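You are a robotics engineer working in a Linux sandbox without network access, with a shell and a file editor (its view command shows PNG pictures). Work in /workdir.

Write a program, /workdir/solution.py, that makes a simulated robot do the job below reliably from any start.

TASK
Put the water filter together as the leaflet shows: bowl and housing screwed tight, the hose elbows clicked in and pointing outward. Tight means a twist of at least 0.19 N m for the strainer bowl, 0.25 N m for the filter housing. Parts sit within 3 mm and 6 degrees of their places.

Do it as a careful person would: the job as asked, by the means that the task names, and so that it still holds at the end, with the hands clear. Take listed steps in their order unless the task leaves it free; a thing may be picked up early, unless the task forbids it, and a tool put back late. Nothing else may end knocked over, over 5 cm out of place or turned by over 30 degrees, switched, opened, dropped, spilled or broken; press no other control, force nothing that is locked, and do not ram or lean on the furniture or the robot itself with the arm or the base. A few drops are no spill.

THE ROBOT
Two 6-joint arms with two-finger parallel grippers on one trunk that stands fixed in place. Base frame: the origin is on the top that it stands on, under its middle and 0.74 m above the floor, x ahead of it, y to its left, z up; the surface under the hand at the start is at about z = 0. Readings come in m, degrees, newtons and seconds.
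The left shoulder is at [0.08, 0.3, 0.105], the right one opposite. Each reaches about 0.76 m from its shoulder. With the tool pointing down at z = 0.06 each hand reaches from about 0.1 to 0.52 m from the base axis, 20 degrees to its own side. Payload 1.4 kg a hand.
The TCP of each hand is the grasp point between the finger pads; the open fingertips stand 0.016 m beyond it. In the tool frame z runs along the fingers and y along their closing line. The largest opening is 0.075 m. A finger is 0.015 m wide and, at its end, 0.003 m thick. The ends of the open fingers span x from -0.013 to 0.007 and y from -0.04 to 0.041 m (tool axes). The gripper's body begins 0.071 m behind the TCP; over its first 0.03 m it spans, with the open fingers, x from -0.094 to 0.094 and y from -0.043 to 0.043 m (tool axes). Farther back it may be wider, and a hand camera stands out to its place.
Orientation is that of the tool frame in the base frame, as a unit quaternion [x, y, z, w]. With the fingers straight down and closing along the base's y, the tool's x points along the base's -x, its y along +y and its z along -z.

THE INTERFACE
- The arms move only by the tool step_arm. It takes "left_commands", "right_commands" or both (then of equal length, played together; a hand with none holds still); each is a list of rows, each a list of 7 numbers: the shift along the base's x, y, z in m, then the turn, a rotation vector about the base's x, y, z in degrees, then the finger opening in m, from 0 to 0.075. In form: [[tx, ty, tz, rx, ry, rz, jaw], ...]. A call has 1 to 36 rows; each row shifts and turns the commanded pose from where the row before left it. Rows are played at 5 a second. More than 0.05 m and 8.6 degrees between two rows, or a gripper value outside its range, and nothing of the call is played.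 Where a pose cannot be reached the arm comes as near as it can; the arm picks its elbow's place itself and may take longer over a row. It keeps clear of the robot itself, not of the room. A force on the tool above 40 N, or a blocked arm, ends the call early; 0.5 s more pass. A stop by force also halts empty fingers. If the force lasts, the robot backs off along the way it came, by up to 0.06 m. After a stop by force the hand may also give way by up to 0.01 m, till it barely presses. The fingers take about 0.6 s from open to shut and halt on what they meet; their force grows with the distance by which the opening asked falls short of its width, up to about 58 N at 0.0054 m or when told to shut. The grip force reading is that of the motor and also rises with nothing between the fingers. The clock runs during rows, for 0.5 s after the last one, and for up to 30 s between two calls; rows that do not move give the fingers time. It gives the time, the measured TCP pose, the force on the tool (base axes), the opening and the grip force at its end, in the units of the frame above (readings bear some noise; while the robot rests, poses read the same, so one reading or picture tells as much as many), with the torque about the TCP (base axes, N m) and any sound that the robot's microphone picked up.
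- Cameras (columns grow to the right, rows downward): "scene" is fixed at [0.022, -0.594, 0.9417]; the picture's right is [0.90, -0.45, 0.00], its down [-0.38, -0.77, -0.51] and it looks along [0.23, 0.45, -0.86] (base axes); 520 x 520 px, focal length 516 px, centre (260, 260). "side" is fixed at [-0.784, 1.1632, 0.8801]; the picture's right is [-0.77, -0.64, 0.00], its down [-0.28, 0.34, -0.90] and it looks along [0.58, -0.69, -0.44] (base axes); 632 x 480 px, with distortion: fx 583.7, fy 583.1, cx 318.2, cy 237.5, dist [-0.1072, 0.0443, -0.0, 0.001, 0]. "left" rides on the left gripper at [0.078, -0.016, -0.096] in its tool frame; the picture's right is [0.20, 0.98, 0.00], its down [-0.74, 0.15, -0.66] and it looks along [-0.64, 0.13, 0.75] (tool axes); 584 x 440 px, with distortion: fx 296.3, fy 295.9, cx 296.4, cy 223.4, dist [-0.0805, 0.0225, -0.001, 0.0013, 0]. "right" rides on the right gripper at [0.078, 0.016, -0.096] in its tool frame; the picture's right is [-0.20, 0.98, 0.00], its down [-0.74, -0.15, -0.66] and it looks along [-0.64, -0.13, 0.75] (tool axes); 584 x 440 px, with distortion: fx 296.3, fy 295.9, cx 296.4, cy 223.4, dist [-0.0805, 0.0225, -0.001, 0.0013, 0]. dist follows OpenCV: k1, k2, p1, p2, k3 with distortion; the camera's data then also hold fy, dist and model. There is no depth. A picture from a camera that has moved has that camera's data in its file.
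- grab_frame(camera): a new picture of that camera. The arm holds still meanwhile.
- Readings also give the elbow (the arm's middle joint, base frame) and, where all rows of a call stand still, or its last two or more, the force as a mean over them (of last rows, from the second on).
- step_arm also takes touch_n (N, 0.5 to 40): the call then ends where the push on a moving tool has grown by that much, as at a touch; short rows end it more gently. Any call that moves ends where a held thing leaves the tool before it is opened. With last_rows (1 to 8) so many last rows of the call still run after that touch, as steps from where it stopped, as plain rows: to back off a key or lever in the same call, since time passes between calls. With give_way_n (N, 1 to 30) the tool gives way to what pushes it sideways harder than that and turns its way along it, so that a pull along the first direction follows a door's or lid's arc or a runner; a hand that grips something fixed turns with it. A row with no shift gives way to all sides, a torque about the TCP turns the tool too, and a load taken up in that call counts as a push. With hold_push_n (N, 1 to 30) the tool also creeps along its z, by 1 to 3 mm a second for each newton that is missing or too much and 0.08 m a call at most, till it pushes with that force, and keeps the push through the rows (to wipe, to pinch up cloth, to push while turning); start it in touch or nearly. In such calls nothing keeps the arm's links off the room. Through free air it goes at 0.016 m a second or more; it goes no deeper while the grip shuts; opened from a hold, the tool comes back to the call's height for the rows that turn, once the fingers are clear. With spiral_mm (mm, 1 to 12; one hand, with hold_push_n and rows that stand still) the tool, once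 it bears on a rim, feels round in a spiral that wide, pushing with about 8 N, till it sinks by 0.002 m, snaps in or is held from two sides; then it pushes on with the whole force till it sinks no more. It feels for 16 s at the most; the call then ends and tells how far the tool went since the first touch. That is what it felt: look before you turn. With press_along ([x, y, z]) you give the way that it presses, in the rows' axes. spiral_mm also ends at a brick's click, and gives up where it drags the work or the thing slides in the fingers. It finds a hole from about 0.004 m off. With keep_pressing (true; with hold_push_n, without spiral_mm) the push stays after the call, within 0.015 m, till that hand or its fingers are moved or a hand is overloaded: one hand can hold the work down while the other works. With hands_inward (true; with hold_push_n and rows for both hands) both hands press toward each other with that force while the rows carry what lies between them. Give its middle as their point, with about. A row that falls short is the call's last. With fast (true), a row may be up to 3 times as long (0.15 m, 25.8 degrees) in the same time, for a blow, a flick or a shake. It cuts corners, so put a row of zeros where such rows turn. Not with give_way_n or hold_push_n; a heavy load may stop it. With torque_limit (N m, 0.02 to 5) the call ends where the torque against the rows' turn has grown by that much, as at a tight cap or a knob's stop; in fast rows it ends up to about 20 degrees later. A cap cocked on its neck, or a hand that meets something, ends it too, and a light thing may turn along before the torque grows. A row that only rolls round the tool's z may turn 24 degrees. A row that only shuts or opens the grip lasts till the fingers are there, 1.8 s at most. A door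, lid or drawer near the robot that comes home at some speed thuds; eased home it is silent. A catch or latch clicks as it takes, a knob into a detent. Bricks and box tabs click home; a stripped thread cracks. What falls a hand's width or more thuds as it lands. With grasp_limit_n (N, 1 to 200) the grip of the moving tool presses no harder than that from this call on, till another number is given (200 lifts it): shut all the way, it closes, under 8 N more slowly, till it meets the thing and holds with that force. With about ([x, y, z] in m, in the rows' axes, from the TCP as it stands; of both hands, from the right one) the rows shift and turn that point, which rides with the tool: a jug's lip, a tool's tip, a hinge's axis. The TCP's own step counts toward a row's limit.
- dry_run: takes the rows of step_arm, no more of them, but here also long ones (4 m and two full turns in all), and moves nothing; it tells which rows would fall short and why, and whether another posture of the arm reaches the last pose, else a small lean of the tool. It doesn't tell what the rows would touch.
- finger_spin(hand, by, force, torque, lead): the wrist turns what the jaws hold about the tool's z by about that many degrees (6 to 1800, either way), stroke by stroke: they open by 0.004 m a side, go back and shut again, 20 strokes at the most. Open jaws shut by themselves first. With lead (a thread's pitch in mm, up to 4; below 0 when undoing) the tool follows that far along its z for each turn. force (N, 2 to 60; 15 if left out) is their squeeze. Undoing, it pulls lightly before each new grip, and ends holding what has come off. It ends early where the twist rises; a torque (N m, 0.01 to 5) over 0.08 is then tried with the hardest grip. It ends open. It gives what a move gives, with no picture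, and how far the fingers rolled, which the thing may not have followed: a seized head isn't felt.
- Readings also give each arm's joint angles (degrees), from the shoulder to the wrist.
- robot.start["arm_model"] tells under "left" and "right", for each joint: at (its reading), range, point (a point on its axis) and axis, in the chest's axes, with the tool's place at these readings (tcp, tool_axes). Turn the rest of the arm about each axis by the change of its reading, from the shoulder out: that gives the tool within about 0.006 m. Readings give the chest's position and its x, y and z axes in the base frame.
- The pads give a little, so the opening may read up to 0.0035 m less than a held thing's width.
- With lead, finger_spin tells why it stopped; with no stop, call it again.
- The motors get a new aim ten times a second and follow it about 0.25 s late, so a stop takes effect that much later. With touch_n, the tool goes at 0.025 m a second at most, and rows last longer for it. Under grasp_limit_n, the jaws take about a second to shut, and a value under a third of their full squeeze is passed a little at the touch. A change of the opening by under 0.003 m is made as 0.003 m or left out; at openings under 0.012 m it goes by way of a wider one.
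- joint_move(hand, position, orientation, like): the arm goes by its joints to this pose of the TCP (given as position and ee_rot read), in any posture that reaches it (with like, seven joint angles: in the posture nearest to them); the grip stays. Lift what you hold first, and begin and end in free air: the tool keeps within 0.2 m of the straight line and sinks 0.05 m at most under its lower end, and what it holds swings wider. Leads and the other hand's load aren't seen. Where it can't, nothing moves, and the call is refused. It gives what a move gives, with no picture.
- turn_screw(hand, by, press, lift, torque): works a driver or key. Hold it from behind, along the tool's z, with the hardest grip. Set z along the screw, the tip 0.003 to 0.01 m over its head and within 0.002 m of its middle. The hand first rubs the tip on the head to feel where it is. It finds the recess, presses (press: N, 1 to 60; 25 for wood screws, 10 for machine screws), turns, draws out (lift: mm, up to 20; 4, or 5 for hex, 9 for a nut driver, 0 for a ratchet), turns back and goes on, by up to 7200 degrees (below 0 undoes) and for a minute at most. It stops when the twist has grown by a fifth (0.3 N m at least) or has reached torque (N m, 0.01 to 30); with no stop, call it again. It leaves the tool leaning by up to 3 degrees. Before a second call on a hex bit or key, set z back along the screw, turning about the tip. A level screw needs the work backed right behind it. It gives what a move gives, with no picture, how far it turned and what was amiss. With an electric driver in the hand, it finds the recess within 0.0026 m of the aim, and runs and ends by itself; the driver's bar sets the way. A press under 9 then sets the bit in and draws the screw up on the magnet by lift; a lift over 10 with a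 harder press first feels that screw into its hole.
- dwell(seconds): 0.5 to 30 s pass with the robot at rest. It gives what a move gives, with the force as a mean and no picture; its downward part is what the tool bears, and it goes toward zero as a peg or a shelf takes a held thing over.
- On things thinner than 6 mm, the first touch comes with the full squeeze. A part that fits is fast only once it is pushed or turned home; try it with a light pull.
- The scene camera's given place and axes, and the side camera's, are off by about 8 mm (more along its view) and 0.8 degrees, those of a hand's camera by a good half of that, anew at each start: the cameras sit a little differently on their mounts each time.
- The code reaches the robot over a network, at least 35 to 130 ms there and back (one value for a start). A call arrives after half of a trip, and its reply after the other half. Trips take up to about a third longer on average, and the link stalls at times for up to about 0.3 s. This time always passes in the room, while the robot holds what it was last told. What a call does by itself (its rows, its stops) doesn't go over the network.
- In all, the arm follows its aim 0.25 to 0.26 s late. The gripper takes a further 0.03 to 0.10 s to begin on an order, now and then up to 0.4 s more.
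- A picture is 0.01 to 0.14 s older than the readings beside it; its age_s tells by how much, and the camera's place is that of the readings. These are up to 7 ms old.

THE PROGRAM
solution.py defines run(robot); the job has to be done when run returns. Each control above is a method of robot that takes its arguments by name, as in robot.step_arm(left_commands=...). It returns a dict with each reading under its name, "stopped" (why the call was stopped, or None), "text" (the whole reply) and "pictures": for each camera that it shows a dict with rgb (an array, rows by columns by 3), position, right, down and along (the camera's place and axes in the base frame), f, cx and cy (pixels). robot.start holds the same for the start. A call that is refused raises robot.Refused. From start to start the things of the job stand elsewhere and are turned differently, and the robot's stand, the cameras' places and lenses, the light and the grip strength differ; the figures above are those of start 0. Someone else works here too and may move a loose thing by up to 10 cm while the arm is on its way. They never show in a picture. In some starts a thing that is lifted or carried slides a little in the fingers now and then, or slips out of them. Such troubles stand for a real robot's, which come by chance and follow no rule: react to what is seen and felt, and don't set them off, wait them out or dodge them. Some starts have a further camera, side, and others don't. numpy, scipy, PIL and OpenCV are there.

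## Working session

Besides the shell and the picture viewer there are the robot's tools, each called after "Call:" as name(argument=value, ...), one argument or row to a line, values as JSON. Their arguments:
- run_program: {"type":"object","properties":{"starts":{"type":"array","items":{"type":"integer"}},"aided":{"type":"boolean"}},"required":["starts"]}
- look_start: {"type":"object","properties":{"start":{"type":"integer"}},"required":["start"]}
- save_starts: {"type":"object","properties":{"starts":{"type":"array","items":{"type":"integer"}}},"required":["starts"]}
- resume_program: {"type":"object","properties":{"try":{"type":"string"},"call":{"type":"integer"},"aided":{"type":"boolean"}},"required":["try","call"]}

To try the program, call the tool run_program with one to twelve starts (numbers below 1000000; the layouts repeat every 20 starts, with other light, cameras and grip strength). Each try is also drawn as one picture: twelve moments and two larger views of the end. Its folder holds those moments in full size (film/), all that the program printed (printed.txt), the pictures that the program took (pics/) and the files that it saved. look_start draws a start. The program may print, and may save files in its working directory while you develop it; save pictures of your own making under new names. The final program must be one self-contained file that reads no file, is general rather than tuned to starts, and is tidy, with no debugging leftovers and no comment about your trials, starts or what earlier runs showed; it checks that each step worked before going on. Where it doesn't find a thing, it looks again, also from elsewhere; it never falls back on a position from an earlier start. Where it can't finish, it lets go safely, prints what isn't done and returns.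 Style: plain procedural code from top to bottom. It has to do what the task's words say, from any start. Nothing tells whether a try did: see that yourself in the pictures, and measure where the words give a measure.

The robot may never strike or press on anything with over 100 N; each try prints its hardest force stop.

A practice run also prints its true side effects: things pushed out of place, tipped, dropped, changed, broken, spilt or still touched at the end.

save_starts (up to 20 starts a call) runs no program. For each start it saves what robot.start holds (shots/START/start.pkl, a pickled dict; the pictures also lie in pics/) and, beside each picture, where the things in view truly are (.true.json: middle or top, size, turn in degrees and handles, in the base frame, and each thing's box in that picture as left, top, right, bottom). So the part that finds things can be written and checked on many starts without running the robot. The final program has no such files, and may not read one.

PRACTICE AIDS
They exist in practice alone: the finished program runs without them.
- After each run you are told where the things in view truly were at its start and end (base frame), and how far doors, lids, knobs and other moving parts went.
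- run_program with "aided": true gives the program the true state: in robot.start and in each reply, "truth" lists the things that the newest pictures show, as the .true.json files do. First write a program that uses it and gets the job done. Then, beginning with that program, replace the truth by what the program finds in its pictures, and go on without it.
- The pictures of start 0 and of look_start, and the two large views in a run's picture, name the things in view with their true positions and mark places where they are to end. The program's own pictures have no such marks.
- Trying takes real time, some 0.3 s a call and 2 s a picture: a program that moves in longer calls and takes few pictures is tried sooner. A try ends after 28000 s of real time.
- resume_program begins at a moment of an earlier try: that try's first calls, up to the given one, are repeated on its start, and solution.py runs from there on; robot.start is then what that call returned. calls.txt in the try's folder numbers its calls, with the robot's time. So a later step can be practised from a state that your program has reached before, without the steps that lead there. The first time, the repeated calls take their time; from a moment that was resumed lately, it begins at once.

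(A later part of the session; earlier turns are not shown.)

View /tmp/a.png

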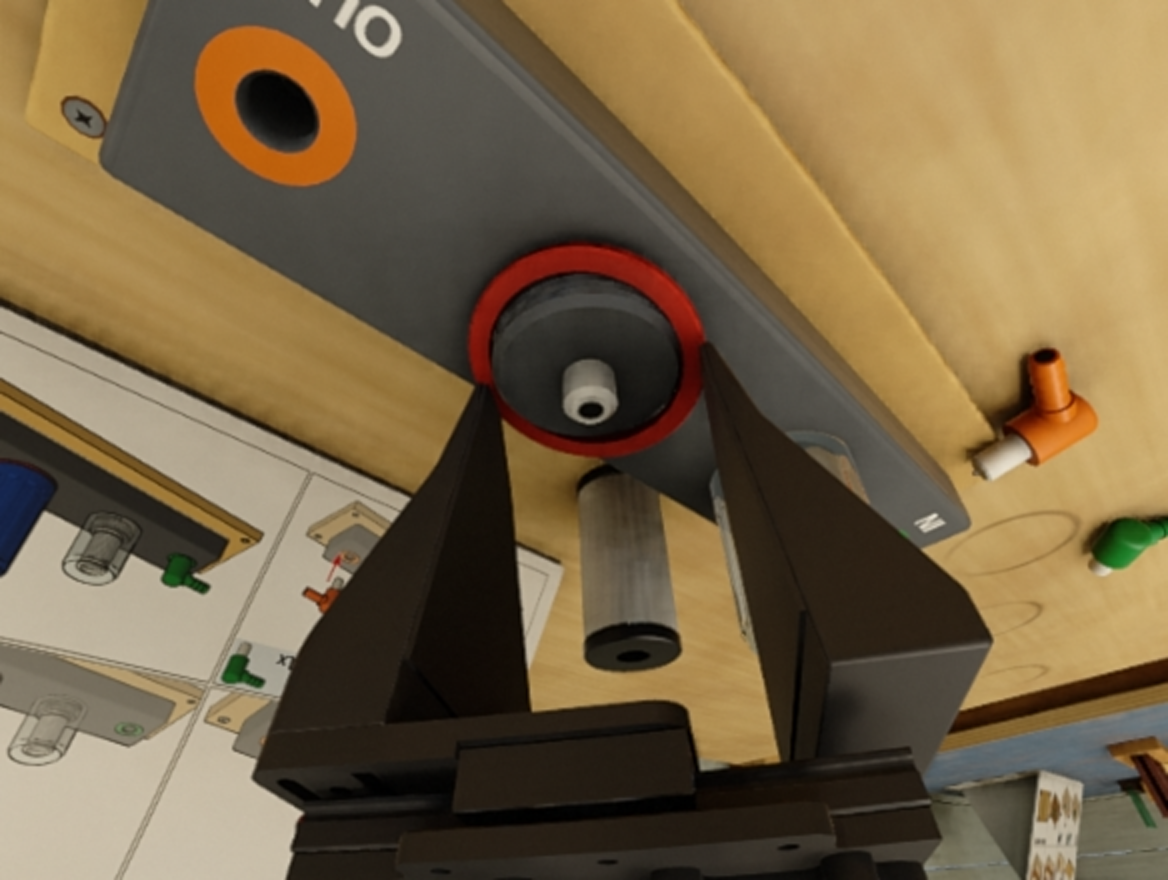

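```bash
cd /workdir/dev; cat ld.py; cat src/50_head.py src/60_look.py
```

```text
import sys,glob,pickle,os,json
sys.path.insert(0,'/workdir/dev')
import build
exec(build.lib())
np.set_printoptions(precision=4,suppress=True,linewidth=170)
def mm(x): return (np.asarray(x)*1000).round(1)
def dg(x): return np.degrees(x).round(1)
def load(run,state='end'):
    run=glob.glob(f'/workdir/runs/{run}*')[0] if not run.startswith('/') else run
    D=pickle.load(open(run+'/dbg.pkl','rb'))
    fs=sorted([f for f in glob.glob(run+'/pics/*.png') if not os.path.basename(f).startswith('000_')],key=lambda f:int(os.path.basename(f).split('_')[0]))
    V=D['views'];fs=fs[len(fs)-len(V):];assert len(fs)==len(V),(len(fs),len(V))
    restore(D['end'])
    for i,(f,v) in enumerate(zip(fs,V)):
        v['file']=f;v['n']=i;v['rgb']=cv2.imread(f)[:,:,::-1].copy()
        b=np.ones(v['rgb'].shape[:2],bool);b[4:-4,4:-4]=False;v['border']=b;v.setdefault('robot',fixed_solids())
        v['mask']=hand_mask(v)
    return D,V
def restore(s):
    import copy
    s=copy.deepcopy(s);arms.clear();arms.update(s['arms']);things.clear();things.update(s['things'])
    job.update(s.get('job',{}));[a.setdefault('trail',[]) for a in arms.values()];job.setdefault('level',0.0);job.setdefault('unknown',0.0)
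    job.setdefault('sightings',[]);job.setdefault('random',np.random.default_rng(0))
def sheet(ims,cols,out='/tmp/a.png',scale=1.0):
    ims=[cv2.resize(i,None,fx=scale,fy=scale,interpolation=cv2.INTER_AREA if scale<1 else cv2.INTER_CUBIC) if scale!=1 else i for i in ims]
    h=max(i.shape[0] for i in ims);w=max(i.shape[1] for i in ims);cols=min(cols,len(ims))
    W=np.zeros((h*((len(ims)+cols-1)//cols),w*cols,3),np.uint8)
    for j,i in enumerate(ims): W[(j//cols)*h:(j//cols)*h+i.shape[0],(j%cols)*w:(j%cols)*w+i.shape[1]]=i
    cv2.imwrite(out,W[...,::-1])
def draw_fit(view,seen,outline,zoom=2,screens=(),size=None,masked=True,rot=True):
    rows=outline(inv(seen)[:3,3]);P=apply(seen,rows[:,:3]);uv=pixels(view,P)
    keep=(P[:,2]>0.03)&~lookup(view['mask'] if masked else view['border'],uv,True)&~hidden(P,np.zeros(3),screens,MM)
    off,_,_,good,_=match_edges(view,seen,outline,2,screens);uv=uv[keep]
    im=cv2.resize(view['rgb'],None,fx=zoom,fy=zoom,interpolation=cv2.INTER_CUBIC)
    for p,o,g in zip(uv,off,good):
        cv2.circle(im,tuple(np.rint((p+.5)*zoom-.5).astype(int)),1,(0,255,255) if g and abs(o)<0.9 else (255,0,255) if g else (255,255,0),-1)
    if size and len(uv):
        c=(uv.max(0)+uv.min(0))/2*zoom;w,h=size;im=cv2.getRectSubPix(im,(w,h),tuple(map(float,np.rint(c)+.5)))
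    elif size: im=cv2.resize(im,size,interpolation=cv2.INTER_AREA)
    return im[::-1,::-1] if rot else im
def draw_pts(im,view,P,col=(255,0,255),zoom=1,cam=None):
    Yc=apply(inv(camera_of(view) if cam is None else cam),P);uv=pixels(view,Yc)[(Yc[:,2]>0.02)&(norm(Yc[:,:2])<1.45*Yc[:,2])]
    for p in uv: cv2.circle(im,tuple(np.rint((p+.5)*zoom-.5).astype(int)),0 if zoom==1 else 1,col,-1)
# ---------------------------------------------------------------- the filter head
# Its frame lies on the bench under its middle, with x from IN to OUT.

HEAD_TOP = 0.042
PORT = {"green elbow": -0.124, "orange elbow": 0.124}
# x, radius and top of the threaded boss; radius and top of its spigot; radius of the spigot's dark bore
SMALL_BOSS = (-0.048, 0.019, 0.054, 0.009, 0.064, 0.0056)
LARGE_BOSS = (0.045, 0.023, 0.058, 0.006, 0.068, 0.0026)
BOARD = box((-0.172, -0.06, 0), (0.172, 0.06, 0.012))
HEAD_BODY = box((-0.148, -0.036, 0), (0.148, 0.036, HEAD_TOP))
BOSSES = [solid for x, r, top, rs, tip, _ in (SMALL_BOSS, LARGE_BOSS)
          for solid in (tube(r, HEAD_TOP, top, x), tube(rs, top, tip, x))]


def head_outline(eye):
    flat, raised = [], []
    for x, tone in ((PORT["green elbow"], GREEN), (PORT["orange elbow"], RED)):
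        flat += [circle(x, 0, HEAD_TOP, 0.014, tone, 40), circle(x, 0, HEAD_TOP, 0.0067, -np.array(tone), 20)]
    for x, _, top, radius, tip, bore in (SMALL_BOSS, LARGE_BOSS):
        foot = circle(x, 0, top, radius, LIGHT)
        raised += [circle(x, 0, tip, bore, DARK, 20), foot[facing(foot, eye) > 0.2],
                   flanks(x, 0, top + 0.001, tip - 0.003, radius, WHITE, eye, 4)]
    rounding = 0.003
    for out, across, length in (((1, 0, 0), 0.148, 0.028), ((-1, 0, 0), 0.148, 0.028),
                                ((0, 1, 0), 0.036, 0.14), ((0, -1, 0), 0.036, 0.14)):
        out = np.array(out, float)
        along = np.cross(UP, out)
        far = eye @ out < across
        middle = out * (across - rounding) + UP * (HEAD_TOP - rounding if far else 0.012 + rounding)
        normal = unit(np.cross(along, eye - middle))
        normal *= np.sign(normal @ out)
        middle = middle + normal * rounding
        flat.append(segment(middle - along * length, middle + along * length, normal, GREY, int(length / 0.0045)))
    screws = np.vstack([circle(x, y, 0.012, 0.0041, GREY, 10) for x in (-0.159, 0.159) for y in (-0.048, 0.048)])
    flat = np.vstack(flat + [screws[~hidden(screws[:, :3], eye, [HEAD_BODY], 2 * MM)]])
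    return np.vstack([flat[~hidden(flat[:, :3], eye, BOSSES, 2 * MM)]] + raised)


def head_marks(view):
    """What may be the head's coloured rings and white spigots: a list of each,
    with the pixel, the place along the head and the height."""
    light, red, blue = colours(view)
    grey = (blue > 0.25) & (red < -0.05) & (light < -0.1)
    rings, spigots = [], []
    for name, mask in (("green elbow", (red < -0.55) & (blue < 0.6)), ("orange elbow", (red > 0.25) & (blue < 0.1)),
                       ("spigot", (blue > 0.2) & (red > -0.35) & (light > -0.1))):
        for patch in blobs(mask & ~view["mask"], 20)[:20]:
            rim = cv2.convexHull(patch)[:, 0].astype(float)
            middle = (rim.max(0) + rim.min(0)) / 2
            size = np.ptp(on_level(view, rim, HEAD_TOP), axis=0)[:2]
            if size.max() > 0.045 or lookup(grey, middle + 1.4 * (rim - middle), False).mean() < 0.5:
                continue
            if name == "spigot":
                spigots += [(middle, boss[0], boss[4] - 0.004) for boss in (SMALL_BOSS, LARGE_BOSS)]
            elif size.min() > 0.019:
                rings.append((middle, PORT[name], HEAD_TOP))
    return rings, spigots


def head_guesses(view):
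    """The poses that pairs of marks give for the head, those from marks far apart first."""
    eye = camera_of(view)[:3, 3]
    rings, spigots = head_marks(view)
    guesses = []
    for k, (pixel, x, z) in enumerate(rings):
        for other_pixel, other_x, other_z in rings[:k] + spigots:
            a, b = on_level(view, pixel, z)[0], on_level(view, other_pixel, other_z)[0]
            scale = abs(other_x - x) / (norm((b - a)[:2]) + 1e-6)
            if 0.8 < scale < 1.25:
                R = axes(UP, (b - a) * (other_x - x))
                guesses.append((-abs(other_x - x), frame(R, eye + scale * (a - eye) - R @ [x, 0, z])))
    return [pose for _, pose in sorted(guesses, key=lambda guess: guess[0])[:4]]


def sight_head(view, screens=(), sure=True):
    """Measures the head in a view and keeps that for the calibration. Returns the
    measured pose in the camera's axes, or None."""
    camera = camera_of(view)
    starts = [] if sure else [(pose, spread(15 * MM, 5 * DEG), (12, 9, 6, 4, 2, 2)) for pose in head_guesses(view)]
    if "head" in things:
        starts.append((things["head"], spread(4 * MM, 1.5 * DEG), (7, 4, 2, 2)))
    for start, prior, reaches in starts:
        pose, info, share, count = fit_pose(start, prior, head_outline, [(view, camera, screens, 0)], reaches)
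        if share > 0.72 and count > 80:
            seen = inv(camera) @ pose
            things.setdefault("head", frame(axes(UP, pose[:3, 0]), pose[:3, 3] * [1, 1, 0]))
            job["sightings"].append(dict(hand=view["hand"], q=view["q"], drift=view["drift"], seen=seen, info=info))
            return seen
    return None


def calibrate():
    """Fits both arms' errors and the head's place to all sightings of the head."""
    offset = {"left": 3, "right": 33}
    for _ in range(3):
        x = np.r_[0, 0, 0, arms["left"]["error"], arms["right"]["error"]]
        H = np.diag(1 / np.r_[1, 1, 1, ERROR_SPREAD, ERROR_SPREAD] ** 2)
        g = H @ (np.r_[0, 0, 0, ERROR_USUAL, ERROR_USUAL] - x)
        for s in job["sightings"]:
            def misfit(error):
                return difference(s["seen"], inv(camera_of(s, error)) @ things["head"])
            error = arms[s["hand"]]["error"]
            r = misfit(error)
            if "slope" not in s or abs(error - s["at"]).max() > DEG:
                s["at"], s["slope"] = error, np.array([misfit(error + 1e-6 * e) - r for e in np.eye(30)]).T / 1e-6
            J = np.zeros((6, 63))
            J[0, 0] = J[1, 1] = J[5, 2] = 1
            J[:, offset[s["hand"]]:offset[s["hand"]] + 30] = s["slope"]
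            joints = s["slope"][:, ZERO] * 0.05 * DEG
            W = s["info"] @ np.linalg.inv(np.eye(6) + (joints @ joints.T + np.diag([0.15 * MM] * 3 + [0.04 * DEG] * 3) ** 2) @ s["info"])
            W = W / (1 + r @ W @ r / 30) if s.get("fitted") else W
            s["fitted"] = True
            H += J.T @ W @ J
            g -= J.T @ W @ r
        step = np.linalg.solve(H, g)
        things["head"] = things["head"] @ shift(step[0], step[1]) @ turned(Z, step[2])
        for hand, arm in arms.items():
            arm["error"] = arm["error"] + step[offset[hand]:offset[hand] + 30]


# ---------------------------------------------------------------- choosing where to look from

CELLS = np.array([[x, y, 0.02] for x in np.arange(-0.03, 0.64, 0.03) for y in np.arange(-0.675, 0.68, 0.03)])
IN_FRONT = (CELLS[:, 0] > 0.08) & (abs(CELLS[:, 1]) < 0.56)


def in_sight(view, cameras, points, reach):
    """Which points fall in the free field of a camera at each of these poses."""
    local = apply(inv(cameras), points)
    return (local[..., 2] > 0.06) & (norm(local) < reach) & ~lookup(view["mask"], pixels(view, local), True)


def screens_in(view, without=()):
    """The solids that may hide something in a view."""
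    return solids_of(without) + view["robot"]


def view_options(hand, points, weights, aims, distances, slopes, bonus, without):
    """Clear places for this hand's camera, as (merit, hand, joint angles). It is better to keep the
    fingers above the loose parts, which may have been moved."""
    arm, random, count = arms[hand], job["random"], 4000
    slope, around = np.radians(random.uniform(*slopes, count)), random.uniform(-math.pi, math.pi, count)
    way = np.c_[np.cos(slope) * np.cos(around), np.cos(slope) * np.sin(around), -np.sin(slope)]
    ray = np.c_[random.uniform(-0.45, 0.45, count), random.uniform(-0.5, -0.2, count), np.ones(count)]
    distance = random.uniform(*distances, count)
    cameras = (frame(axes(way, UP), aims[random.integers(len(aims), size=count)] - way * distance[:, None])
               @ turned(Z, random.uniform(-math.pi, math.pi, count)) @ inv(frame(axes(ray, (1, 0, 0)))))
    q = joints_for(hand, cameras @ inv(mount_of(hand)))
    keep = np.flatnonzero(joint_margin(q) > 3 * DEG)[:700]
    solids = obstacles(hand)
    keep = keep[clearance(hand, q[keep], 0.0, solids) > ROOM_TO_SPARE]
    q, cameras, eyes = q[keep], cameras[keep], cameras[keep, :3, 3]
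    view = dict(arm["lens"], hand=hand, gap=0.0)
    view["mask"] = hand_mask(view, 14)
    seen = in_sight(view, cameras, points, distances[1] + 0.1)
    merit = bonus(hand, q, eyes) - 0.5 * (distance[keep] - distances[0]) - 0.1 * norm((q - arm["aim"]) * JOINT_REACH)
    merit += 3 * np.minimum(apply(tool_at(hand, q), hand_corners(hand, 0.0))[..., 2].min(1), 0.07)
    best = np.argsort(-(seen @ weights + merit))[:60]
    shares = (seen[best] & ~hidden(points, eyes[best, None], solids_of(without) + fixed_solids() + arm_solids(OTHER[hand]), 2 * MM)) @ weights
    return [(share + merit[k], hand, q[k]) for share, k in zip(shares, best) if share > 0]


def look_at(hands, points, distances, slopes=(35, 80), weights=None, aims=None, bonus=None, without=()):
    """Takes one of the cameras to where it sees most of the points, with distances and slopes
    of its line of sight in these ranges. Returns the view, or None."""
    weights = np.full(len(points), 1 / len(points)) if weights is None else weights
    aims = points.mean(0)[None] if aims is None else aims
    options = [option for hand in hands for option in
               view_options(hand, points, weights, aims, distances, slopes, bonus or (lambda *_: 0.0), without)]
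    for _, hand, q in sorted(options, key=lambda option: -option[0])[:4]:
        if (arms[OTHER[hand]]["load"] or make_way(hand)) and go(hand, q, 0.0):
            return snap(hand)
    return None


def from_another_side(target, views, worth=0.6):
    """A bonus for eyes that look at the target across the lines of sight of these views."""
    def bonus(hand, q, eyes):
        sines = [norm(np.cross(unit(eyes - target), unit(camera_of(view)[:3, 3] - target))) for view in views]
        return worth * np.min(sines, 0) if views else 0.0
    return bonus


def free_hands():
    return [hand for hand, arm in arms.items() if not arm["load"]]


def look_further(unseen):
    """A view of as much as may be of the bench's cells that still have weight; these then lose it."""
    if unseen.sum() < 1e-6:
        return None
    aims = CELLS[job["random"].choice(len(CELLS), 200, p=unseen / unseen.sum())]
    view = look_at(free_hands(), CELLS, (0.22, 0.32), (40, 85), unseen / min(unseen.sum(), 150 * unseen.max()), aims)
    if view is not None:
        seen = in_sight(dict(view, mask=hand_mask(view, 20)), camera_of(view), CELLS, 0.42)
        seen &= ~hidden(CELLS, camera_of(view)[:3, 3], screens_in(view))
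        view["gain"] = np.count_nonzero(unseen[seen])
        unseen[seen] = 0
    return view


# ---------------------------------------------------------------- finding things

EDGE_TOLERANCE = {BOWL: 1.3, LEAFLET: 2.0, HOUSING: 1.4}


def extent_of(name):
    return 0.45 if name == LEAFLET else 2 * max(max(half) for _, _, half in SOLIDS[name]) + 0.01 * (name in ELBOWS)


def sight_of(view, name, pose, slack):
    """A view with what fit_pose needs to look for a thing at this pose. The clear bowl's
    tint fades toward its outline, and makes an edge only in a small picture."""
    camera, screens = camera_of(view), screens_in(view, (RING, REST) if name in (RING, REST) else (name,))
    factor = min(norm((camera - pose)[:3, 3]) / 0.45, 1) if name == BOWL and not is_over_seat(name, pose) else 1
    return reduced(view, factor), camera, screens, slack


def seeds_of(name, view):
    """The patches of the thing's colour that no known thing explains: for each, how well its
    size suits the thing, and its place if it is on the bench or at two greater heights."""
    uv = np.argwhere((colour_mask(name, view) & ~view["mask"])[::3, ::3])[:, ::-1] * 3
    if len(uv) < 4:
        return []
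    eye, height = camera_of(view)[:3, 3], 0.0 if name == LEAFLET else min(extent_of(name) / 3, 0.025)
    places = on_level(view, uv, height)
    keep = (abs(places[:, :2] - [0.34, 0]) < [0.39, 0.72]).all(1) & (norm(places - eye) < 0.5)
    bright = name in ELBOWS + (RING, HOUSING)
    unlike = (BLOCK, REST) if bright else (RING,) if name == REST else ()
    keep[keep] = ~hidden(places[keep], eye, screens_in(view, (name, "head", *unlike)), 3 * MM)
    unlike_head = lookup(colours(view)[0], uv, -1) > -0.2 if name in (GAUZE, CARTRIDGE) else bright
    keep &= unlike_head | ~hidden(places, eye, placed(things["head"], SOLIDS["head"]), 3 * MM)
    mask = np.zeros(view["mask"][::3, ::3].shape, bool)
    mask[uv[keep, 1] // 3, uv[keep, 0] // 3] = True
    seeds = []
    for patch in blobs(mask, 4)[:12]:
        places = on_level(view, 3 * patch, height)
        seed = places[np.argmin(norm(places - eye))] if name == LEAFLET else np.median(places, 0)
        area = len(patch) * (3 * norm(seed - eye) / view["f"] / extent_of(name)) ** 2
        length = np.ptp(places, axis=0).max() / extent_of(name)
        if area > (0.015 if name == LEAFLET else 0.05):
            on_head = hidden(seed, eye, placed(things["head"], [HEAD_BODY]), -0.01)
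            seeds.append((math.exp(-math.log(area / 0.4) ** 2 / 2 - max(length - 1.2, 0) ** 2),
                          [seed + (eye - seed) * up / (eye[2] - height) for up in (HEAD_TOP * on_head, 0.025, 0.05)]))
    return seeds


def likely_places(name, views):
    """The places where the views agree best that the thing may be."""
    seeds = [seed for view in views for seed in seeds_of(name, view)]
    worth, places = np.array([seed[0] for seed in seeds]), np.array([seed[1] for seed in seeds]).reshape(-1, 3, 3)
    near = np.exp(-(norm(places[:, None] - places) / extent_of(name) / 0.3) ** 2)
    chosen = []
    while worth.any() and len(chosen) < 16:
        votes = np.einsum("i,ijh,j->ih", worth, near, worth) * ([1, 0.8, 0.7] if name in PARTS else [1, 0, 0])
        k, level = np.unravel_index(votes.argmax(), votes.shape)
        chosen.append(places[k, level])
        worth[near[k, :, level] > 0.06] = 0
    return chosen


def levels_at(name, place):
    """The heights on which a thing seen at this place may rest."""
    below = place * [1, 1, 0] + 0.005 * UP
    return [0.0] + [top for under, top in (("head", HEAD_TOP), (BLOCK, 0.026)) if name in PARTS and under in things and place[2] > top
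                    and nearness(inv(things[under])[None], below[None], [HEAD_BODY] if under == "head" else SOLIDS[BLOCK])[0] < 0.01]


def spot(name, view, seed, count=3):
    """The resting poses about the seed whose outlines match the picture best, with their scores."""
    camera, extent = camera_of(view), extent_of(name)
    back, step = inv(camera), min(extent / 14, 0.012)
    grid = np.arange(-0.6 * extent, 0.601 * extent, step)
    shifts = np.array([[x, y, 0] for x in grid for y in grid])
    coarse = step * view["f"] / norm(seed - camera[:3, 3])
    logs = cv2.GaussianBlur(np.log(view["rgb"].astype(np.float32) + 12), (0, 0), 0.3 * coarse + 0.3)
    logs[view["mask"]] = np.nan
    found = []
    for level, (rest, turns) in product(levels_at(name, seed), ways_to_rest(name)):
        for turn in np.radians(np.arange(0, turns, 4 if name == LEAFLET else 10)):
            pose = shift(seed[0], seed[1], level) @ turned(Z, turn) @ rest
            rows = outline_of(name, pose)(apply(inv(pose), camera[:3, 3]))
            rows = rows[::len(rows) // 70 + 1]
            across = project_edges(view, back @ pose, rows)[1] * (0.45 * coarse + 0.5)
            uv = pixels(view, apply(back @ pose, rows[:, :3]) + (shifts @ back[:3, :3].T)[:, None])
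            contrast = np.nan_to_num(((lookup(logs, uv - across, np.nan) - lookup(logs, uv + across, np.nan)) * rows[:, 9:]).sum(-1))
            scores = (contrast / (abs(contrast) + 0.15)).mean(1)
            found.append((scores.max(), shift(*shifts[scores.argmax()]) @ pose))
    best = []
    for score, pose in sorted(found, key=lambda x: -x[0]):
        if all(norm(difference(pose, other)[3:]) > 35 * DEG or abs(pose - other)[2, 3] > 0.015 for _, other in best):
            best.append((score, pose))
    return best[:count]


def best_views(name, place, views, count=3):
    """The views that show this place best, from different sides."""
    radius = 0.1 if name == LEAFLET else extent_of(name) / 2
    points = place + radius * np.array([[0, 0, 0], [1, 0, 0], [-1, 0, 0], [0, 1, 0], [0, -1, 0], [0, 0, 0.5]])
    merits, ways, chosen = np.full(len(views), -np.inf), np.zeros((len(views), 3)), []
    for k, view in enumerate(views):
        camera = camera_of(view)
        seen, ways[k] = in_sight(view, camera, points, 0.5), place - camera[:3, 3]
        if seen.sum() > 2:
            seen &= ~hidden(points + 0.01 * UP, camera[:3, 3], screens_in(view, (name, RING, REST)))
        if seen.sum() > 2:
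            merits[k] = seen.mean() - 1.5 * norm(ways[k])
    while len(chosen) < count and np.isfinite(merits).any():
        k = merits.argmax()
        chosen.append(views[k])
        merits -= 0.12 * np.exp(-(norm(unit(ways) - unit(ways[k])) / 0.35) ** 2)
        merits[k] = -np.inf
    return chosen


def fit_part(name, pose, prior, sights, reaches):
    """The share of a thing's edges that fit the sights, and its pose."""
    if not sights:
        return 0.0, pose
    prior = prior + np.diag([0, 0, 0, 0, 0, 1e6 * (name in SIZE)])
    pose, _, share, count = fit_pose(pose, prior, outline_of(name, pose), sights, reaches, EDGE_TOLERANCE.get(name, 1.1))
    return share * min(count / 50, 1), pose


def fit_thing(name, pose, views, reaches=(12, 8, 5, 3, 2), trusted=None):
    """Fits a thing that rests about at pose to the views, wholly believing the trusted one."""
    tilt = 12 * DEG if name in ELBOWS else 3 * DEG if name in PARTS and name != BOWL else 0.3 * DEG
    rise = 6 * MM if name in PARTS and name != BOWL else 0.5 * MM
    prior = spread((0.01, 0.01, rise), (tilt, tilt, 12 * DEG), shift(*-apply(pose, MIDDLE[name])) @ pose)
    return fit_part(name, pose, prior, [sight_of(view, name, pose, 0 if view is trusted else 2.5) for view in views], reaches)


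def reversed_pose(name, pose):
    return pose @ shift(z=SIZE[name][1]) @ turned(Y, math.pi)


def fit_either_way(name, pose, views):
    """Like fit_thing; a bowl that stands is tried with either end up."""
    poses = [pose, reversed_pose(name, pose)] if name == BOWL and abs(pose[2, 2]) > 0.8 and not is_over_seat(name, pose) else [pose]
    return max((fit_thing(name, pose, views) for pose in poses), key=lambda fit: fit[0])


def coloured_share(name, pose, views):
    """How much of what the thing would cover in the views has its colour."""
    points = circle(0, 0, 0.004, 0.026, RED)[:, :3] if name == RING else skin(SOLIDS[name][:1], extent_of(name) / 10)
    shares = [lookup(colour_mask(name, view), uv[~lookup(view["mask"], uv, True)], False)
              for view in views for uv in [pixels(view, apply(inv(camera_of(view)) @ pose, points))]]
    return np.concatenate(shares + [[0]]).mean()


def centred_on_paper(pose, views):
    """The leaflet's pose, slid along its lower edge to where the views show its paper."""
    along = np.arange(-0.5, 0.501, 0.005)
    points = apply(pose @ FACE, along[:, None] * [1, 0, 0] + [0, 0, 0.012])
    votes = np.zeros(len(along))
    for view in views:
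        camera = camera_of(view)
        seen = in_sight(view, camera, points, 0.55) & ~hidden(points, camera[:3, 3], screens_in(view, (LEAFLET,)), 5 * MM)
        uv = pixels(view, apply(inv(camera), points))
        votes += seen * (1.0 * lookup(colour_mask(LEAFLET, view), uv, False) - (lookup(colours(view)[2], uv, 1) < 0.15))
    width = 2 * SOLIDS[LEAFLET][0][2][0]
    return pose @ shift(along[np.argmax(np.convolve(np.sign(votes), np.ones(round(width / 0.005)), "same"))])


def is_plausible(name, pose, views):
    """Whether a fitted thing rests on something, is free of the others and has its colour."""
    points = apply(pose, skin(SOLIDS[name], extent_of(name) / 6))
    lowest, apart = points[:, 2].min(), nearness(shift()[None], points, solids_of((name, RING, REST)) + fixed_solids())[0]
    rests = lowest > -0.008 and apart > -0.007 and (lowest < (0.03 if name == RING else 0.012) or apart < 0.007)
    return coloured_share(name, pose, views) > 0.15 and (name == LEAFLET or is_over_seat(name, pose) or rests)


def find_in(name, fresh, views):
    """The best match for a thing that shows in the fresh views, checked in all views:
    the share of edges that fit, the pose, and how many views see it."""
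    places = [middle_of(RING)] if name == REST and RING in things else likely_places(name, fresh)
    guesses = [guess for place in places for view in best_views(name, place, views, 2) for guess in spot(name, view, place)]
    best = (0.0, None, 0)
    for score, pose in sorted(guesses, key=lambda guess: -guess[0])[:20]:
        checks = best_views(name, apply(pose, MIDDLE[name]), views) if score > 0.12 and best[0] < 0.93 else []
        if checks:
            share, pose = fit_either_way(name, pose, checks)
            if name == LEAFLET:
                share, pose = fit_thing(name, centred_on_paper(pose, views), best_views(name, pose[:3, 3], views, 5))
            if share > best[0] and is_plausible(name, pose, checks):
                best = (share, pose, len(checks))
    return best
```

```bash
cd /workdir/dev; cat src/75_handle.py; sed -n 114,260p src/80_screw.py
```

```text
# ---------------------------------------------------------------- finding a part again

END_ON = {BOWL: 0.52, HOUSING: 0.83}   # cosine between a part's axis and the best line of sight to its ends


def points_on(name):
    return apply(things[name], skin(SOLIDS[name], extent_of(name) / 3))


def close_views(name, count=2):
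    """Views of the place where a thing was last seen, from different sides; of the bowl, across its axis."""
    def bonus(hand, q, eyes):
        along = abs(unit(eyes - middle_of(name)) @ things[name][:3, 2])
        return from_another_side(middle_of(name), views, 0.5)(hand, q, eyes) - 0.8 * along * (name == BOWL)

    views = []
    for _ in range(count):
        view = look_at(free_hands(), points_on(name), (0.13, 0.22), (42, 88), without=(name, RING if name == REST else None), bonus=bonus)
        views += [view] if view is not None else []
    return views


def search_for(name):
    """Looks for a part all over the bench, first where it was last seen."""
    last = middle_of(name) if name in things else np.array([0.3, 0, 0])
    things.pop(name, None)
    for hand in free_hands():
        park(hand)
    job["unknown"], views, found = 0.1, [], False
    for _ in range(2):
        unseen = weights_about(last, 0.2)
        while not found and cover(unseen, views, 2):
            share, pose, _ = find_in(name, views[-2:], views)
            found = is_sure(name, share + 0.08)
    job["unknown"] = 0.0
    require(found, f"the {name} was not found")
    things[name] = pose


def end_vote(name, view):
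    """Above zero if a view along the bowl or the housing agrees with its pose about which end is open.
    The housing's bore is darker than its rim. From the clear bowl's open end the rim shows as a
    band with less blue; from its other end the opening is a pale disc."""
    camera, middle = camera_of(view), middle_of(name)
    along = unit(camera[:3, 3] - middle) @ things[name][:3, 2]
    near = frame(axes(-np.sign(along) * things[name][:3, 2], camera[:3, 3] - middle), middle) @ shift(z=-MIDDLE[name][2])

    def tint(points):
        uv = pixels(view, apply(inv(camera) @ near, np.array(points) * MM))
        free = ~lookup(view["mask"], uv, True)
        return np.median([lookup(plane, uv[free], 0) for plane in colours(view)], 1) if free.mean() > 0.5 else np.full(3, np.nan)

    if name == HOUSING:
        light, _, blue = tint(circle(0, 0, 0, 26, BLUE)[:, :3]) - tint(circle(0, 0, 0, 16, BLUE)[:, :3])
        votes = np.clip([(light + blue - 0.22) / 0.1], -3, 3)
    else:
        blue = np.array([tint([[r * math.cos(a), r * math.sin(a), 0] for a in np.linspace(-1, 1, 23)])[2] for r in range(12, 30)])
        band = np.max([min(blue[k - 6:k].max(), blue[k:k + 7].max()) - blue[k] for k in range(6, 12)])
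        patch = [(k, y) for k in np.linspace(0, 1, 5) for y in range(-9, 10, 2)]
        _, red, blue = tint([[14 * k - 10, y, 58] for k, y in patch]) - tint([[-20, y, 42 + 7 * k] for k, y in patch])
        votes = np.clip([(band - 0.065) / 0.03, (blue - red + 0.19) / 0.05], -1.5, 1.5)
    return -np.sign(along) * np.nansum(votes) * (abs(abs(along) - END_ON[name]) < 0.17)


def find_open_end(name, views):
    """Turns a hollow part's pose the right way round. Adds the views that it takes."""
    def bonus(hand, q, eyes):
        return (from_another_side(middle_of(name), views, 0.3)(hand, q, eyes)
                - 2 * abs(abs(unit(eyes - middle_of(name)) @ things[name][:3, 2]) - END_ON[name]))

    for attempt in range(5):
        view = look_at(free_hands(), points_on(name), (0.13, 0.2), (32, 70), bonus=bonus, without=(name,))
        views += [view] if view is not None else []
        things[name] = fit_thing(name, things[name], views, (5, 3, 2))[1]
        vote = sum(end_vote(name, view) for view in views)
        if attempt and abs(vote) > 3.5:
            break
    if vote < 0:
        things[name] = fit_thing(name, reversed_pose(name, things[name]), views, (5, 3, 2))[1]


def locate(name):
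    """Finds where a loose part lies now. Returns the close views that show it there."""
    for attempt in range(6):
        if name in things:
            views = close_views(name)
            share, pose = fit_either_way(name, things[name], views)
            if is_sure(name, share + 0.02 * attempt) and len(views) > 1 and is_plausible(name, pose, views):
                things[name] = pose
                return views
            share, pose, _ = find_in(name, views, views)
            if is_sure(name, share + 0.08):
                things[name] = pose
                continue
        search_for(name)
    raise Unfinished(f"the {name} can't be made out")


# ---------------------------------------------------------------- taking and leaving a part

def still_holds(hand):
    arm = arms[hand]
    return arm["load"] is not None and max(arm["grasp"]["width"] - 0.007, 0.0015) < arm["gap"] < arm["grasp"]["width"] + 0.004


def let_go(hand, opening=None):
    """Eases the grip, so that the load settles between the fingers, and then opens the hand."""
    arm = arms[hand]
    solids_of()
    arm["load"] = None
    for gap in arm["gap"] + np.array([-0.4, 2.7]) * MM if arm["gap"] > 0.015 else ():
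        set_jaw(hand, gap)
    set_jaw(hand, arm["grasp"]["opening"] if opening is None else opening)


def back_off(hand):
    glide(hand, tool_now(hand) @ shift(z=-BACK_OFF), step=0.01)


def centred(in_hand, grasp):
    """A part's pose in the hand after the closing fingers have squared and centred it."""
    contact = in_hand @ grasp["pose"]
    squared = rotm(np.cross(contact[:3, 1], [0, 1, 0])) @ contact[:3, :3]
    return frame(squared, contact[:3, 3] * [1, 0, 1]) @ inv(grasp["pose"])


def close_on(hand, name, grasp, force):
    arm = arms[hand]
    set_jaw(hand, 0.0, grasp_limit_n=force)
    play(hand, [arm["aim"]])
    arm.update(load=name, grasp=grasp)
    arm["in hand"] = arm["as grasped"] = centred(inv(tool_now(hand)) @ things[name], grasp)
    return still_holds(hand)


def come_to(hand, tool, opening):
    """Brings the open hand in front of where it is to grasp. Tells whether it got there."""
    before = tool @ shift(z=-BACK_OFF)
    if make_way(hand) and go(hand, joints_for(hand, before), opening) and settle(hand, before, tolerance=1.5 * MM) < 0.005:
        return True
    shun(hand, tool)
    return False


def reach_in(hand, tool):
    reply = glide(hand, tool, step=0.008, touch_n=10)
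    return (not reply["cut"] or norm(tool_now(hand)[:3, 3] - tool[:3, 3]) < 0.004) and settle(hand, tool, tolerance=0.7 * MM) < 0.004


def pick(name, plan, views):
    """Takes the part up as planned, if a last look shows it where it was. Tells whether it is in the hand."""
    hand, grasp = plan["hand"], plan["grasp"]
    if not come_to(hand, plan["here"] @ grasp["pose"], grasp["opening"]):
        return False
    view = snap(hand)
    share, _ = fit_thing(name, plan["here"], [view], (6, 4, 2), view)
    _, pose = fit_thing(name, plan["here"], views + [view], (6, 4, 3, 2), view)
    if is_sure(name, share + 0.2) and norm(apply(pose, MIDDLE[name]) - middle_of(name)) < 0.008:
        things[name] = pose
        tool = pose @ grasp["pose"]
        below = lowest_of(name, pose).clip(-0.005, 0.002) + MM - apply(tool, hand_corners(hand, grasp["opening"]))[:, 2].min()
        if reach_in(hand, shift(z=max(below, 0)) @ tool) and close_on(hand, name, grasp, GRIP_FORCE[name]):
            glide(hand, shift(z=lift_for(name)) @ tool_now(hand), step=0.01)
            if still_holds(hand):
                return True
        set_jaw(hand, grasp["opening"])
        arms[hand]["load"] = None
        back_off(hand)
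    shun(hand, plan["here"] @ grasp["pose"])
    return False


def sight_by_head(view, name):
    """Like sight_of, with the camera's pose made more exact by the head's edges in the picture."""
    camera, screens = camera_of(view), screens_in(view, (name, BOWL) if name == GAUZE else (name,))
    pose, _, share, count = fit_pose(things["head"], spread(0.8 * MM, 0.15 * DEG, inv(camera) @ things["head"]), head_outline,
                                     [(view, camera, screens_in(view, ("head",)), 0)], (4, 2, 2))
    return (view, things["head"] @ inv(pose) @ camera, screens, 0.2) if share > 0.6 and count > 30 else (view, camera, screens, 1.0)


def measure_load(hand, views):
    """Finds how the part sits in the hand: about as it was grasped, unless it has plainly
    slid or swung since. Tells whether the views show it there."""
    arm = arms[hand]
    name, tool, grasped = arm["load"], tool_now(hand), arm["as grasped"]
    sights = [sight_by_head(view, name) for view in views]

    def fit(start, slide, swing, reaches):
        spin = 6 * DEG if name in ELBOWS and arm["grasp"]["width"] < 0.03 else max(DEG, swing / 3)
        return fit_part(name, tool @ start, spread((slide, 0.6 * MM, slide), (max(DEG, swing / 4), swing, spin), start), sights, reaches)

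    share, pose = fit(grasped, 1.5 * MM, 2 * DEG, (6, 4, 2, 2))
    slides = [turned(Y, a * DEG) @ shift(length) @ turned(Y, -a * DEG) for length in (0.01, 0.02) for a in range(0, 360, 45)]
    wider = [(slide @ grasped, 5 * MM, 8 * DEG, (12, 8, 5, 3, 2)) for slide in [shift()] + slides]
    wider.insert(1, (grasped, 10 * MM, 17 * DEG, (24, 18, 12, 8, 5, 3, 2)))
    for search in wider:
        if len(views) > 1 and share < BEYOND_DOUBT:
            slid = fit(*search)
            if slid[0] > share + (0.04 if name == BOWL else 0.1) and is_sure(name, slid[0] + 0.1):
                share, pose = slid
                arm["as grasped"] = inv(tool) @ pose
    if is_sure(name, share + 0.2):
        arm["in hand"] = inv(tool) @ pose
    return is_sure(name, share + 0.2)


def tool_for(hand, pose):
    """The tool's pose that brings its load to this pose."""
    return pose @ inv(arms[hand]["in hand"])


def watch(hand, views):
    """A view from the other hand of the lower end of this hand's load and of what is below it, across the given views."""
    name, foot = arms[hand]["load"], load_now(hand)[:3, 3]
    points = np.vstack([circle(0, 0, z, extent_of(name) / 3, LIGHT, 8)[:, :3] for z in (-0.01, 0.005, 0.03)]) + foot

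    def across(hand, q, eyes):
        ways = [unit((eye - foot) * [1, 1, 0]) for eye in [eyes] + [camera_of(view)[:3, 3] for view in views]]
        return 0.5 * np.min([abs(np.cross(ways[0], way)[:, 2]) for way in ways[1:]], 0)

    return look_at([OTHER[hand]], points, (0.13, 0.24), (12, 50), bonus=across, without=(name, "head", GAUZE, CARTRIDGE))


def shows_inner_part(hand, views):
    """Whether the part that belongs under the load stands in its place, as long as it can be seen."""
    name = arms[hand]["load"]
    if name not in INSIDE or name == HOUSING and load_now(hand)[2, 3] < middle_of(CARTRIDGE)[2]:
        return True
    sights = [sight_by_head(view, INSIDE[name]) for view in views]
    return fit_part(INSIDE[name], things[INSIDE[name]], spread(MM, DEG), sights, (4, 2, 2))[0] > 0.5


def check_load(hand, cameras):
    """Measures the load from these cameras as they stand, and from more sides if it shows badly.
    Returns the views; none if they don't show all to be in order."""
    views = [snap(camera) for camera in cameras]
    for count in (2, 3, 4):
        if len(views) < count and still_holds(hand):
            views += filter(None, [watch(hand, views)])
        if (count > 2 or arms[hand]["load"] != BOWL) and still_holds(hand) and measure_load(hand, views) and shows_inner_part(hand, views):
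            return views
    return []


def raise_to(hand, pose):
    """Lifts the load straight up if it hangs lower than it would at this pose."""
    name = arms[hand]["load"]
    sunk = lowest_of(name, pose) - lowest_of(name, load_now(hand))
    if sunk > 3 * MM:
        glide(hand, shift(z=sunk) @ tool_now(hand), step=0.005)


def line_up(hand, pose, tolerance):
    """Brings the held part to this pose, checked by both cameras. Tells whether it is there."""
    views = []
    for attempt in range(5):
        raise_to(hand, pose)
        if attempt:
            glide(hand, tool_for(hand, pose), step=0.008)
        elif not lower(hand, pose):
            return False
        settle(hand, tool_for(hand, pose), arms[hand]["in hand"][:3, 3], tolerance / 2)
        views = check_load(hand, [view["hand"] for view in views[:2]] or [hand])
        off = difference(pose, load_now(hand))
        off = max(norm(off[:2]), 0.03 * norm(off[3:5]))
        if not views or off < tolerance * (0.8 + 0.2 * attempt):
            break
        if off > 5 * MM and park(OTHER[hand]):
            del views[1:]
    return park(OTHER[hand]) and bool(views) and off < 3 * MM


def carry(hand, pose):
    """Carries the load to this pose by a clear way."""
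    return go(hand, joints_for(hand, tool_for(hand, pose))) and still_holds(hand)


def lower(hand, pose, beyond=0.0):
    """Lowers the load to this pose, or by so much beyond. Tells whether it got there, or nearly, before it
    touched something. The joints' friction can feel like a touch, but doesn't come again."""
    for force in (3.5, 5, 6):
        cut = glide(hand, tool_for(hand, shift(z=-beyond) @ pose), step=0.004, touch_n=force)["cut"]
        if not cut or load_now(hand)[2, 3] < pose[2, 3] + 0.004:
            return True
    return False


def put_down(hand, pose=None):
    """Sets the load down on the bench at this pose, or else right below; looks for one that has slipped out."""
    name = arms[hand]["load"]
    if pose is not None and still_holds(hand) and carry(hand, shift(z=0.025) @ pose):
        settle(hand, tool_for(hand, shift(z=0.025) @ pose), tolerance=MM)
    if still_holds(hand):
        now = load_now(hand)
        lower(hand, shift(z=-lowest_of(name, now)) @ now, 0.008)
        let_go(hand)
        back_off(hand)
    else:
        let_go(hand)
        search_for(name)


def set_aside(hand):
    """Puts the load down at a free spot: lying if its open end has to be told again,
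    and just as it is held if there is no better way."""
    arm = arms[hand]
    name, best = arm["load"], (0, None)
    held = load_now(hand)
    held = shift(*-apply(held, MIDDLE[name])[:2], 0.012 - lowest_of(name, held)) @ held
    ways = [(1 if (rest[2, 2] > 0.9) != (name in END_ON) else 0.3, poses) for rest, poses in resting_poses(name)]
    ways.append((0.05, frame(None, free_spots(name))[:, None] @ turned(Z, np.radians(np.arange(0, 360, 30))) @ held))
    for worth, poses in ways:
        ease = worth * ease_of(hand, name, dict(arm["grasp"], pose=inv(arm["in hand"])), poses, 0.04)
        best = max(best, (ease.max(), poses.reshape(-1, 4, 4)[ease.argmax()]), key=lambda option: option[0])
    put_down(hand, best[1])


def fetch(name):
    """Gets a part into a hand that can take it to its place. Returns the hand, and the
    part's pose there as that hand can reach it."""
    known_end = False
    for _ in range(8):
        before = things.get(name)
        views = locate(name)
        known_end = known_end and angle(before[:3, 2], things[name][:3, 2]) < 30 * DEG
        if name in END_ON and not known_end and (name == HOUSING or abs(things[name][2, 2]) < 0.5):
            find_open_end(name, views)
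        plan = plan_for(name)
        known_end = pick(name, plan, views)
        if known_end and plan["relay"]:
            put_down(plan["hand"], plan["there"])
        elif known_end:
            return plan["hand"], plan["there"]
    raise Unfinished(f"the {name} could not be picked up")


def move_out(name):
    """Lays an elbow in the open while a hand can still get at it."""
    for _ in range(3):
        if name not in things or not way_out(name):
            return
        views = locate(name)
        plan = way_out(name)
        if plan and pick(name, plan, views):
            put_down(plan["hand"], plan["there"])




def screw_on(name, hand, grasp, tools):
    """Runs a part down its thread in long strokes, and once it resists, tightens it in short ones: in a long
    one the fingers would roll off. Their squeeze limits the twist: they slip, and grip a little harder each time.
    Returns whether the part is tight, and how many turns it ran."""
    force, turns, resists, tight = 14, 0, False, False
    for _ in range(60 if reach_in(hand, tools[0]) else 0):
        result = stroke(hand, grasp, tools[:5], force, 2.5 * MM) if resists else stroke(hand, grasp, tools, force, 2.5 * MM, torque_limit=0.22)
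        if result is None or turns > MOST_TURNS:
            break
        made, twist = result
        if twist > TIGHT[name] + TWIST_DOUBT * (1.6 if force < 50 else 1):
            tight = True
            break
        turns += 0 if resists else made
        force = min(force * (1.15 if twist > TWIST_DOUBT else 1), 58)
        resists = twist > 0.7 * TWIST_DOUBT or not resists and made * 2 * math.pi < (len(tools) - 2) * STROKE_STEP
    back_off(hand)
    return tight, turns


def screw_tight(name):
    """Screws a part on if it stands on its thread; one that binds too high up, or never takes, is
    undone and begun again. Tells whether it is tight and home."""
    for _ in range(4):
        off = find_on_head(name, at_height(seat_of(name), WAY_DOWN[name][2]))
        if off is None or norm(off[:2]) > 4 * MM or norm(off[3:5]) > 5 * DEG:
            break
        things[name] = shift(z=off[2]) @ seat_of(name)
        hand, grasp, tools = plan_strokes(name)
        if not come_to(hand, tools[0], grasp["opening"]):
            continue
        tight, turns = screw_on(name, hand, grasp, tools)
        if tight and is_home(name):
            return True
        if (tight or turns > MOST_TURNS) and come_to(hand, tools[-1], grasp["opening"]) and reach_in(hand, tools[-1]):
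            for _ in range(math.ceil(3.5 * 2 * math.pi / ((len(tools) - 1) * STROKE_STEP))):
                if stroke(hand, grasp, tools[::-1], 45, 0.0) is None:
                    break
            back_off(hand)
    return False


# ---------------------------------------------------------------- turning an elbow outward and clicking it in

STIFFNESS = np.array([80, 80, 80, 10, 10, 10])   # of the joints, in N m a radian


def plan_twist(name, off):
    """Plans the twists that turn an elbow, which sits in its port and is off by this angle, outward.
    Returns the hand and the grasp for the first of them, and the elbow's turns on its way.
    Once it has clicked it turns stiffly, and fingers on its round body may slip."""
    grasps = [dict(grasp, merit=0.05) if has_clicked() and 0.015 < grasp["width"] < 0.03 else grasp
              for grasp in upright_grasps() + spout_grasps()]
    holds, best = list(product(arms, grasps)), (100, None, None, None)
    cannot_push = np.array([grasp["width"] < 0.015 for _, grasp in holds])
    for way in [off] + [off - math.copysign(2 * math.pi, off)] * bool(abs(off) > 20 * DEG):
        turns = np.linspace(way, 0, int(abs(way) / STROKE_STEP) + 2)
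        eases = np.array([grasp["merit"] * ease_of(hand, name, grasp, seat_of(name) @ turned(Z, turns), 0.01) for hand, grasp in holds])
        ahead = np.zeros(len(turns))
        for k in reversed(range(len(turns) - 1)):
            trouble = (np.minimum.accumulate(eases[:, k:], 1)[:, 1:] + 1e-6) ** -0.5 + ahead[k + 1:]
            trouble[:, -1] += 2 * cannot_push
            ahead[k] = trouble.min()
        hold, steps = np.unravel_index(trouble.argmin(), trouble.shape)
        best = min(best, (ahead[0] + 0.1 * abs(way), *holds[hold], turns[:steps + 2]), key=lambda plan: plan[0])
    require(best[1], f"no hand can turn the {name}")
    return best[1:]


def has_clicked():
    return "snap" in job["heard"] or "click" in job["heard"]


def push(hand, point):
    """Pushes straight down at this point of the tool, harder and harder till something clicks.
    The aim leads each joint by what its share of the force bends it."""
    arm, rest = arms[hand], arms[hand]["aim"]
    frames = links(base_of(hand), arm["q"])
    lead = np.array([T[:3, axis] @ np.cross(apply(frames[-1], point) - T[:3, 3], -UP) for T, axis in zip(frames, JOINT_AXIS)])
    for force in (8, 14, 20, 26, 31, 36):
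        if has_clicked() or play(hand, joint_line(hand, arm["aim"], rest + force * lead / STIFFNESS, 0.004, 1.5 * DEG), rest=3)["cut"]:
            break
    play(hand, joint_line(hand, arm["aim"], rest, 0.008, 3 * DEG))


def twist_outward(name, off):
    """Turns an elbow toward its way, and if it gets there pushes it in the same grip."""
    hand, grasp, turns = plan_twist(name, off[5])
    tools = shift(z=off[2]) @ seat_of(name) @ turned(Z, turns) @ grasp["pose"]
    if not come_to(hand, tools[0], grasp["opening"]):
        return
    if reach_in(hand, tools[0]) and close_on(hand, name, grasp, 50):
        play(hand, joints_for(hand, tools))
        settle(hand, tools[-1])
        if turns[-1] == 0 and grasp["width"] > 0.015:
            push(hand, inv(grasp["pose"])[:3, 3])
    let_go(hand, grasp["opening"])
    back_off(hand)


def click_in(name):
    """Turns an elbow that stands in its port outward and pushes it home, from its top if need be.
    Tells whether it is there."""
    presses = 0
    for _ in range(9):
        off = find_on_head(name, shift(z=MM) @ frame(axes(UP, things[name][:3, 0]), seat_of(name)[:3, 3]))
        if off is None or is_seated(name, off) and has_clicked():
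            return off is not None
        if abs(off[5]) > 2.5 * DEG:
            twist_outward(name, off)
            continue
        require(presses < 3, f"the {name} doesn't click in")
        hand = touch_top(name, seat_of(name) @ turned(Z, np.radians(np.arange(0, 360, 30))), 0.0, off[2] + 0.008, 3)
        push(hand, (0.001, 0, 0.016))
        back_off(hand)
        presses += 1
    return False
```

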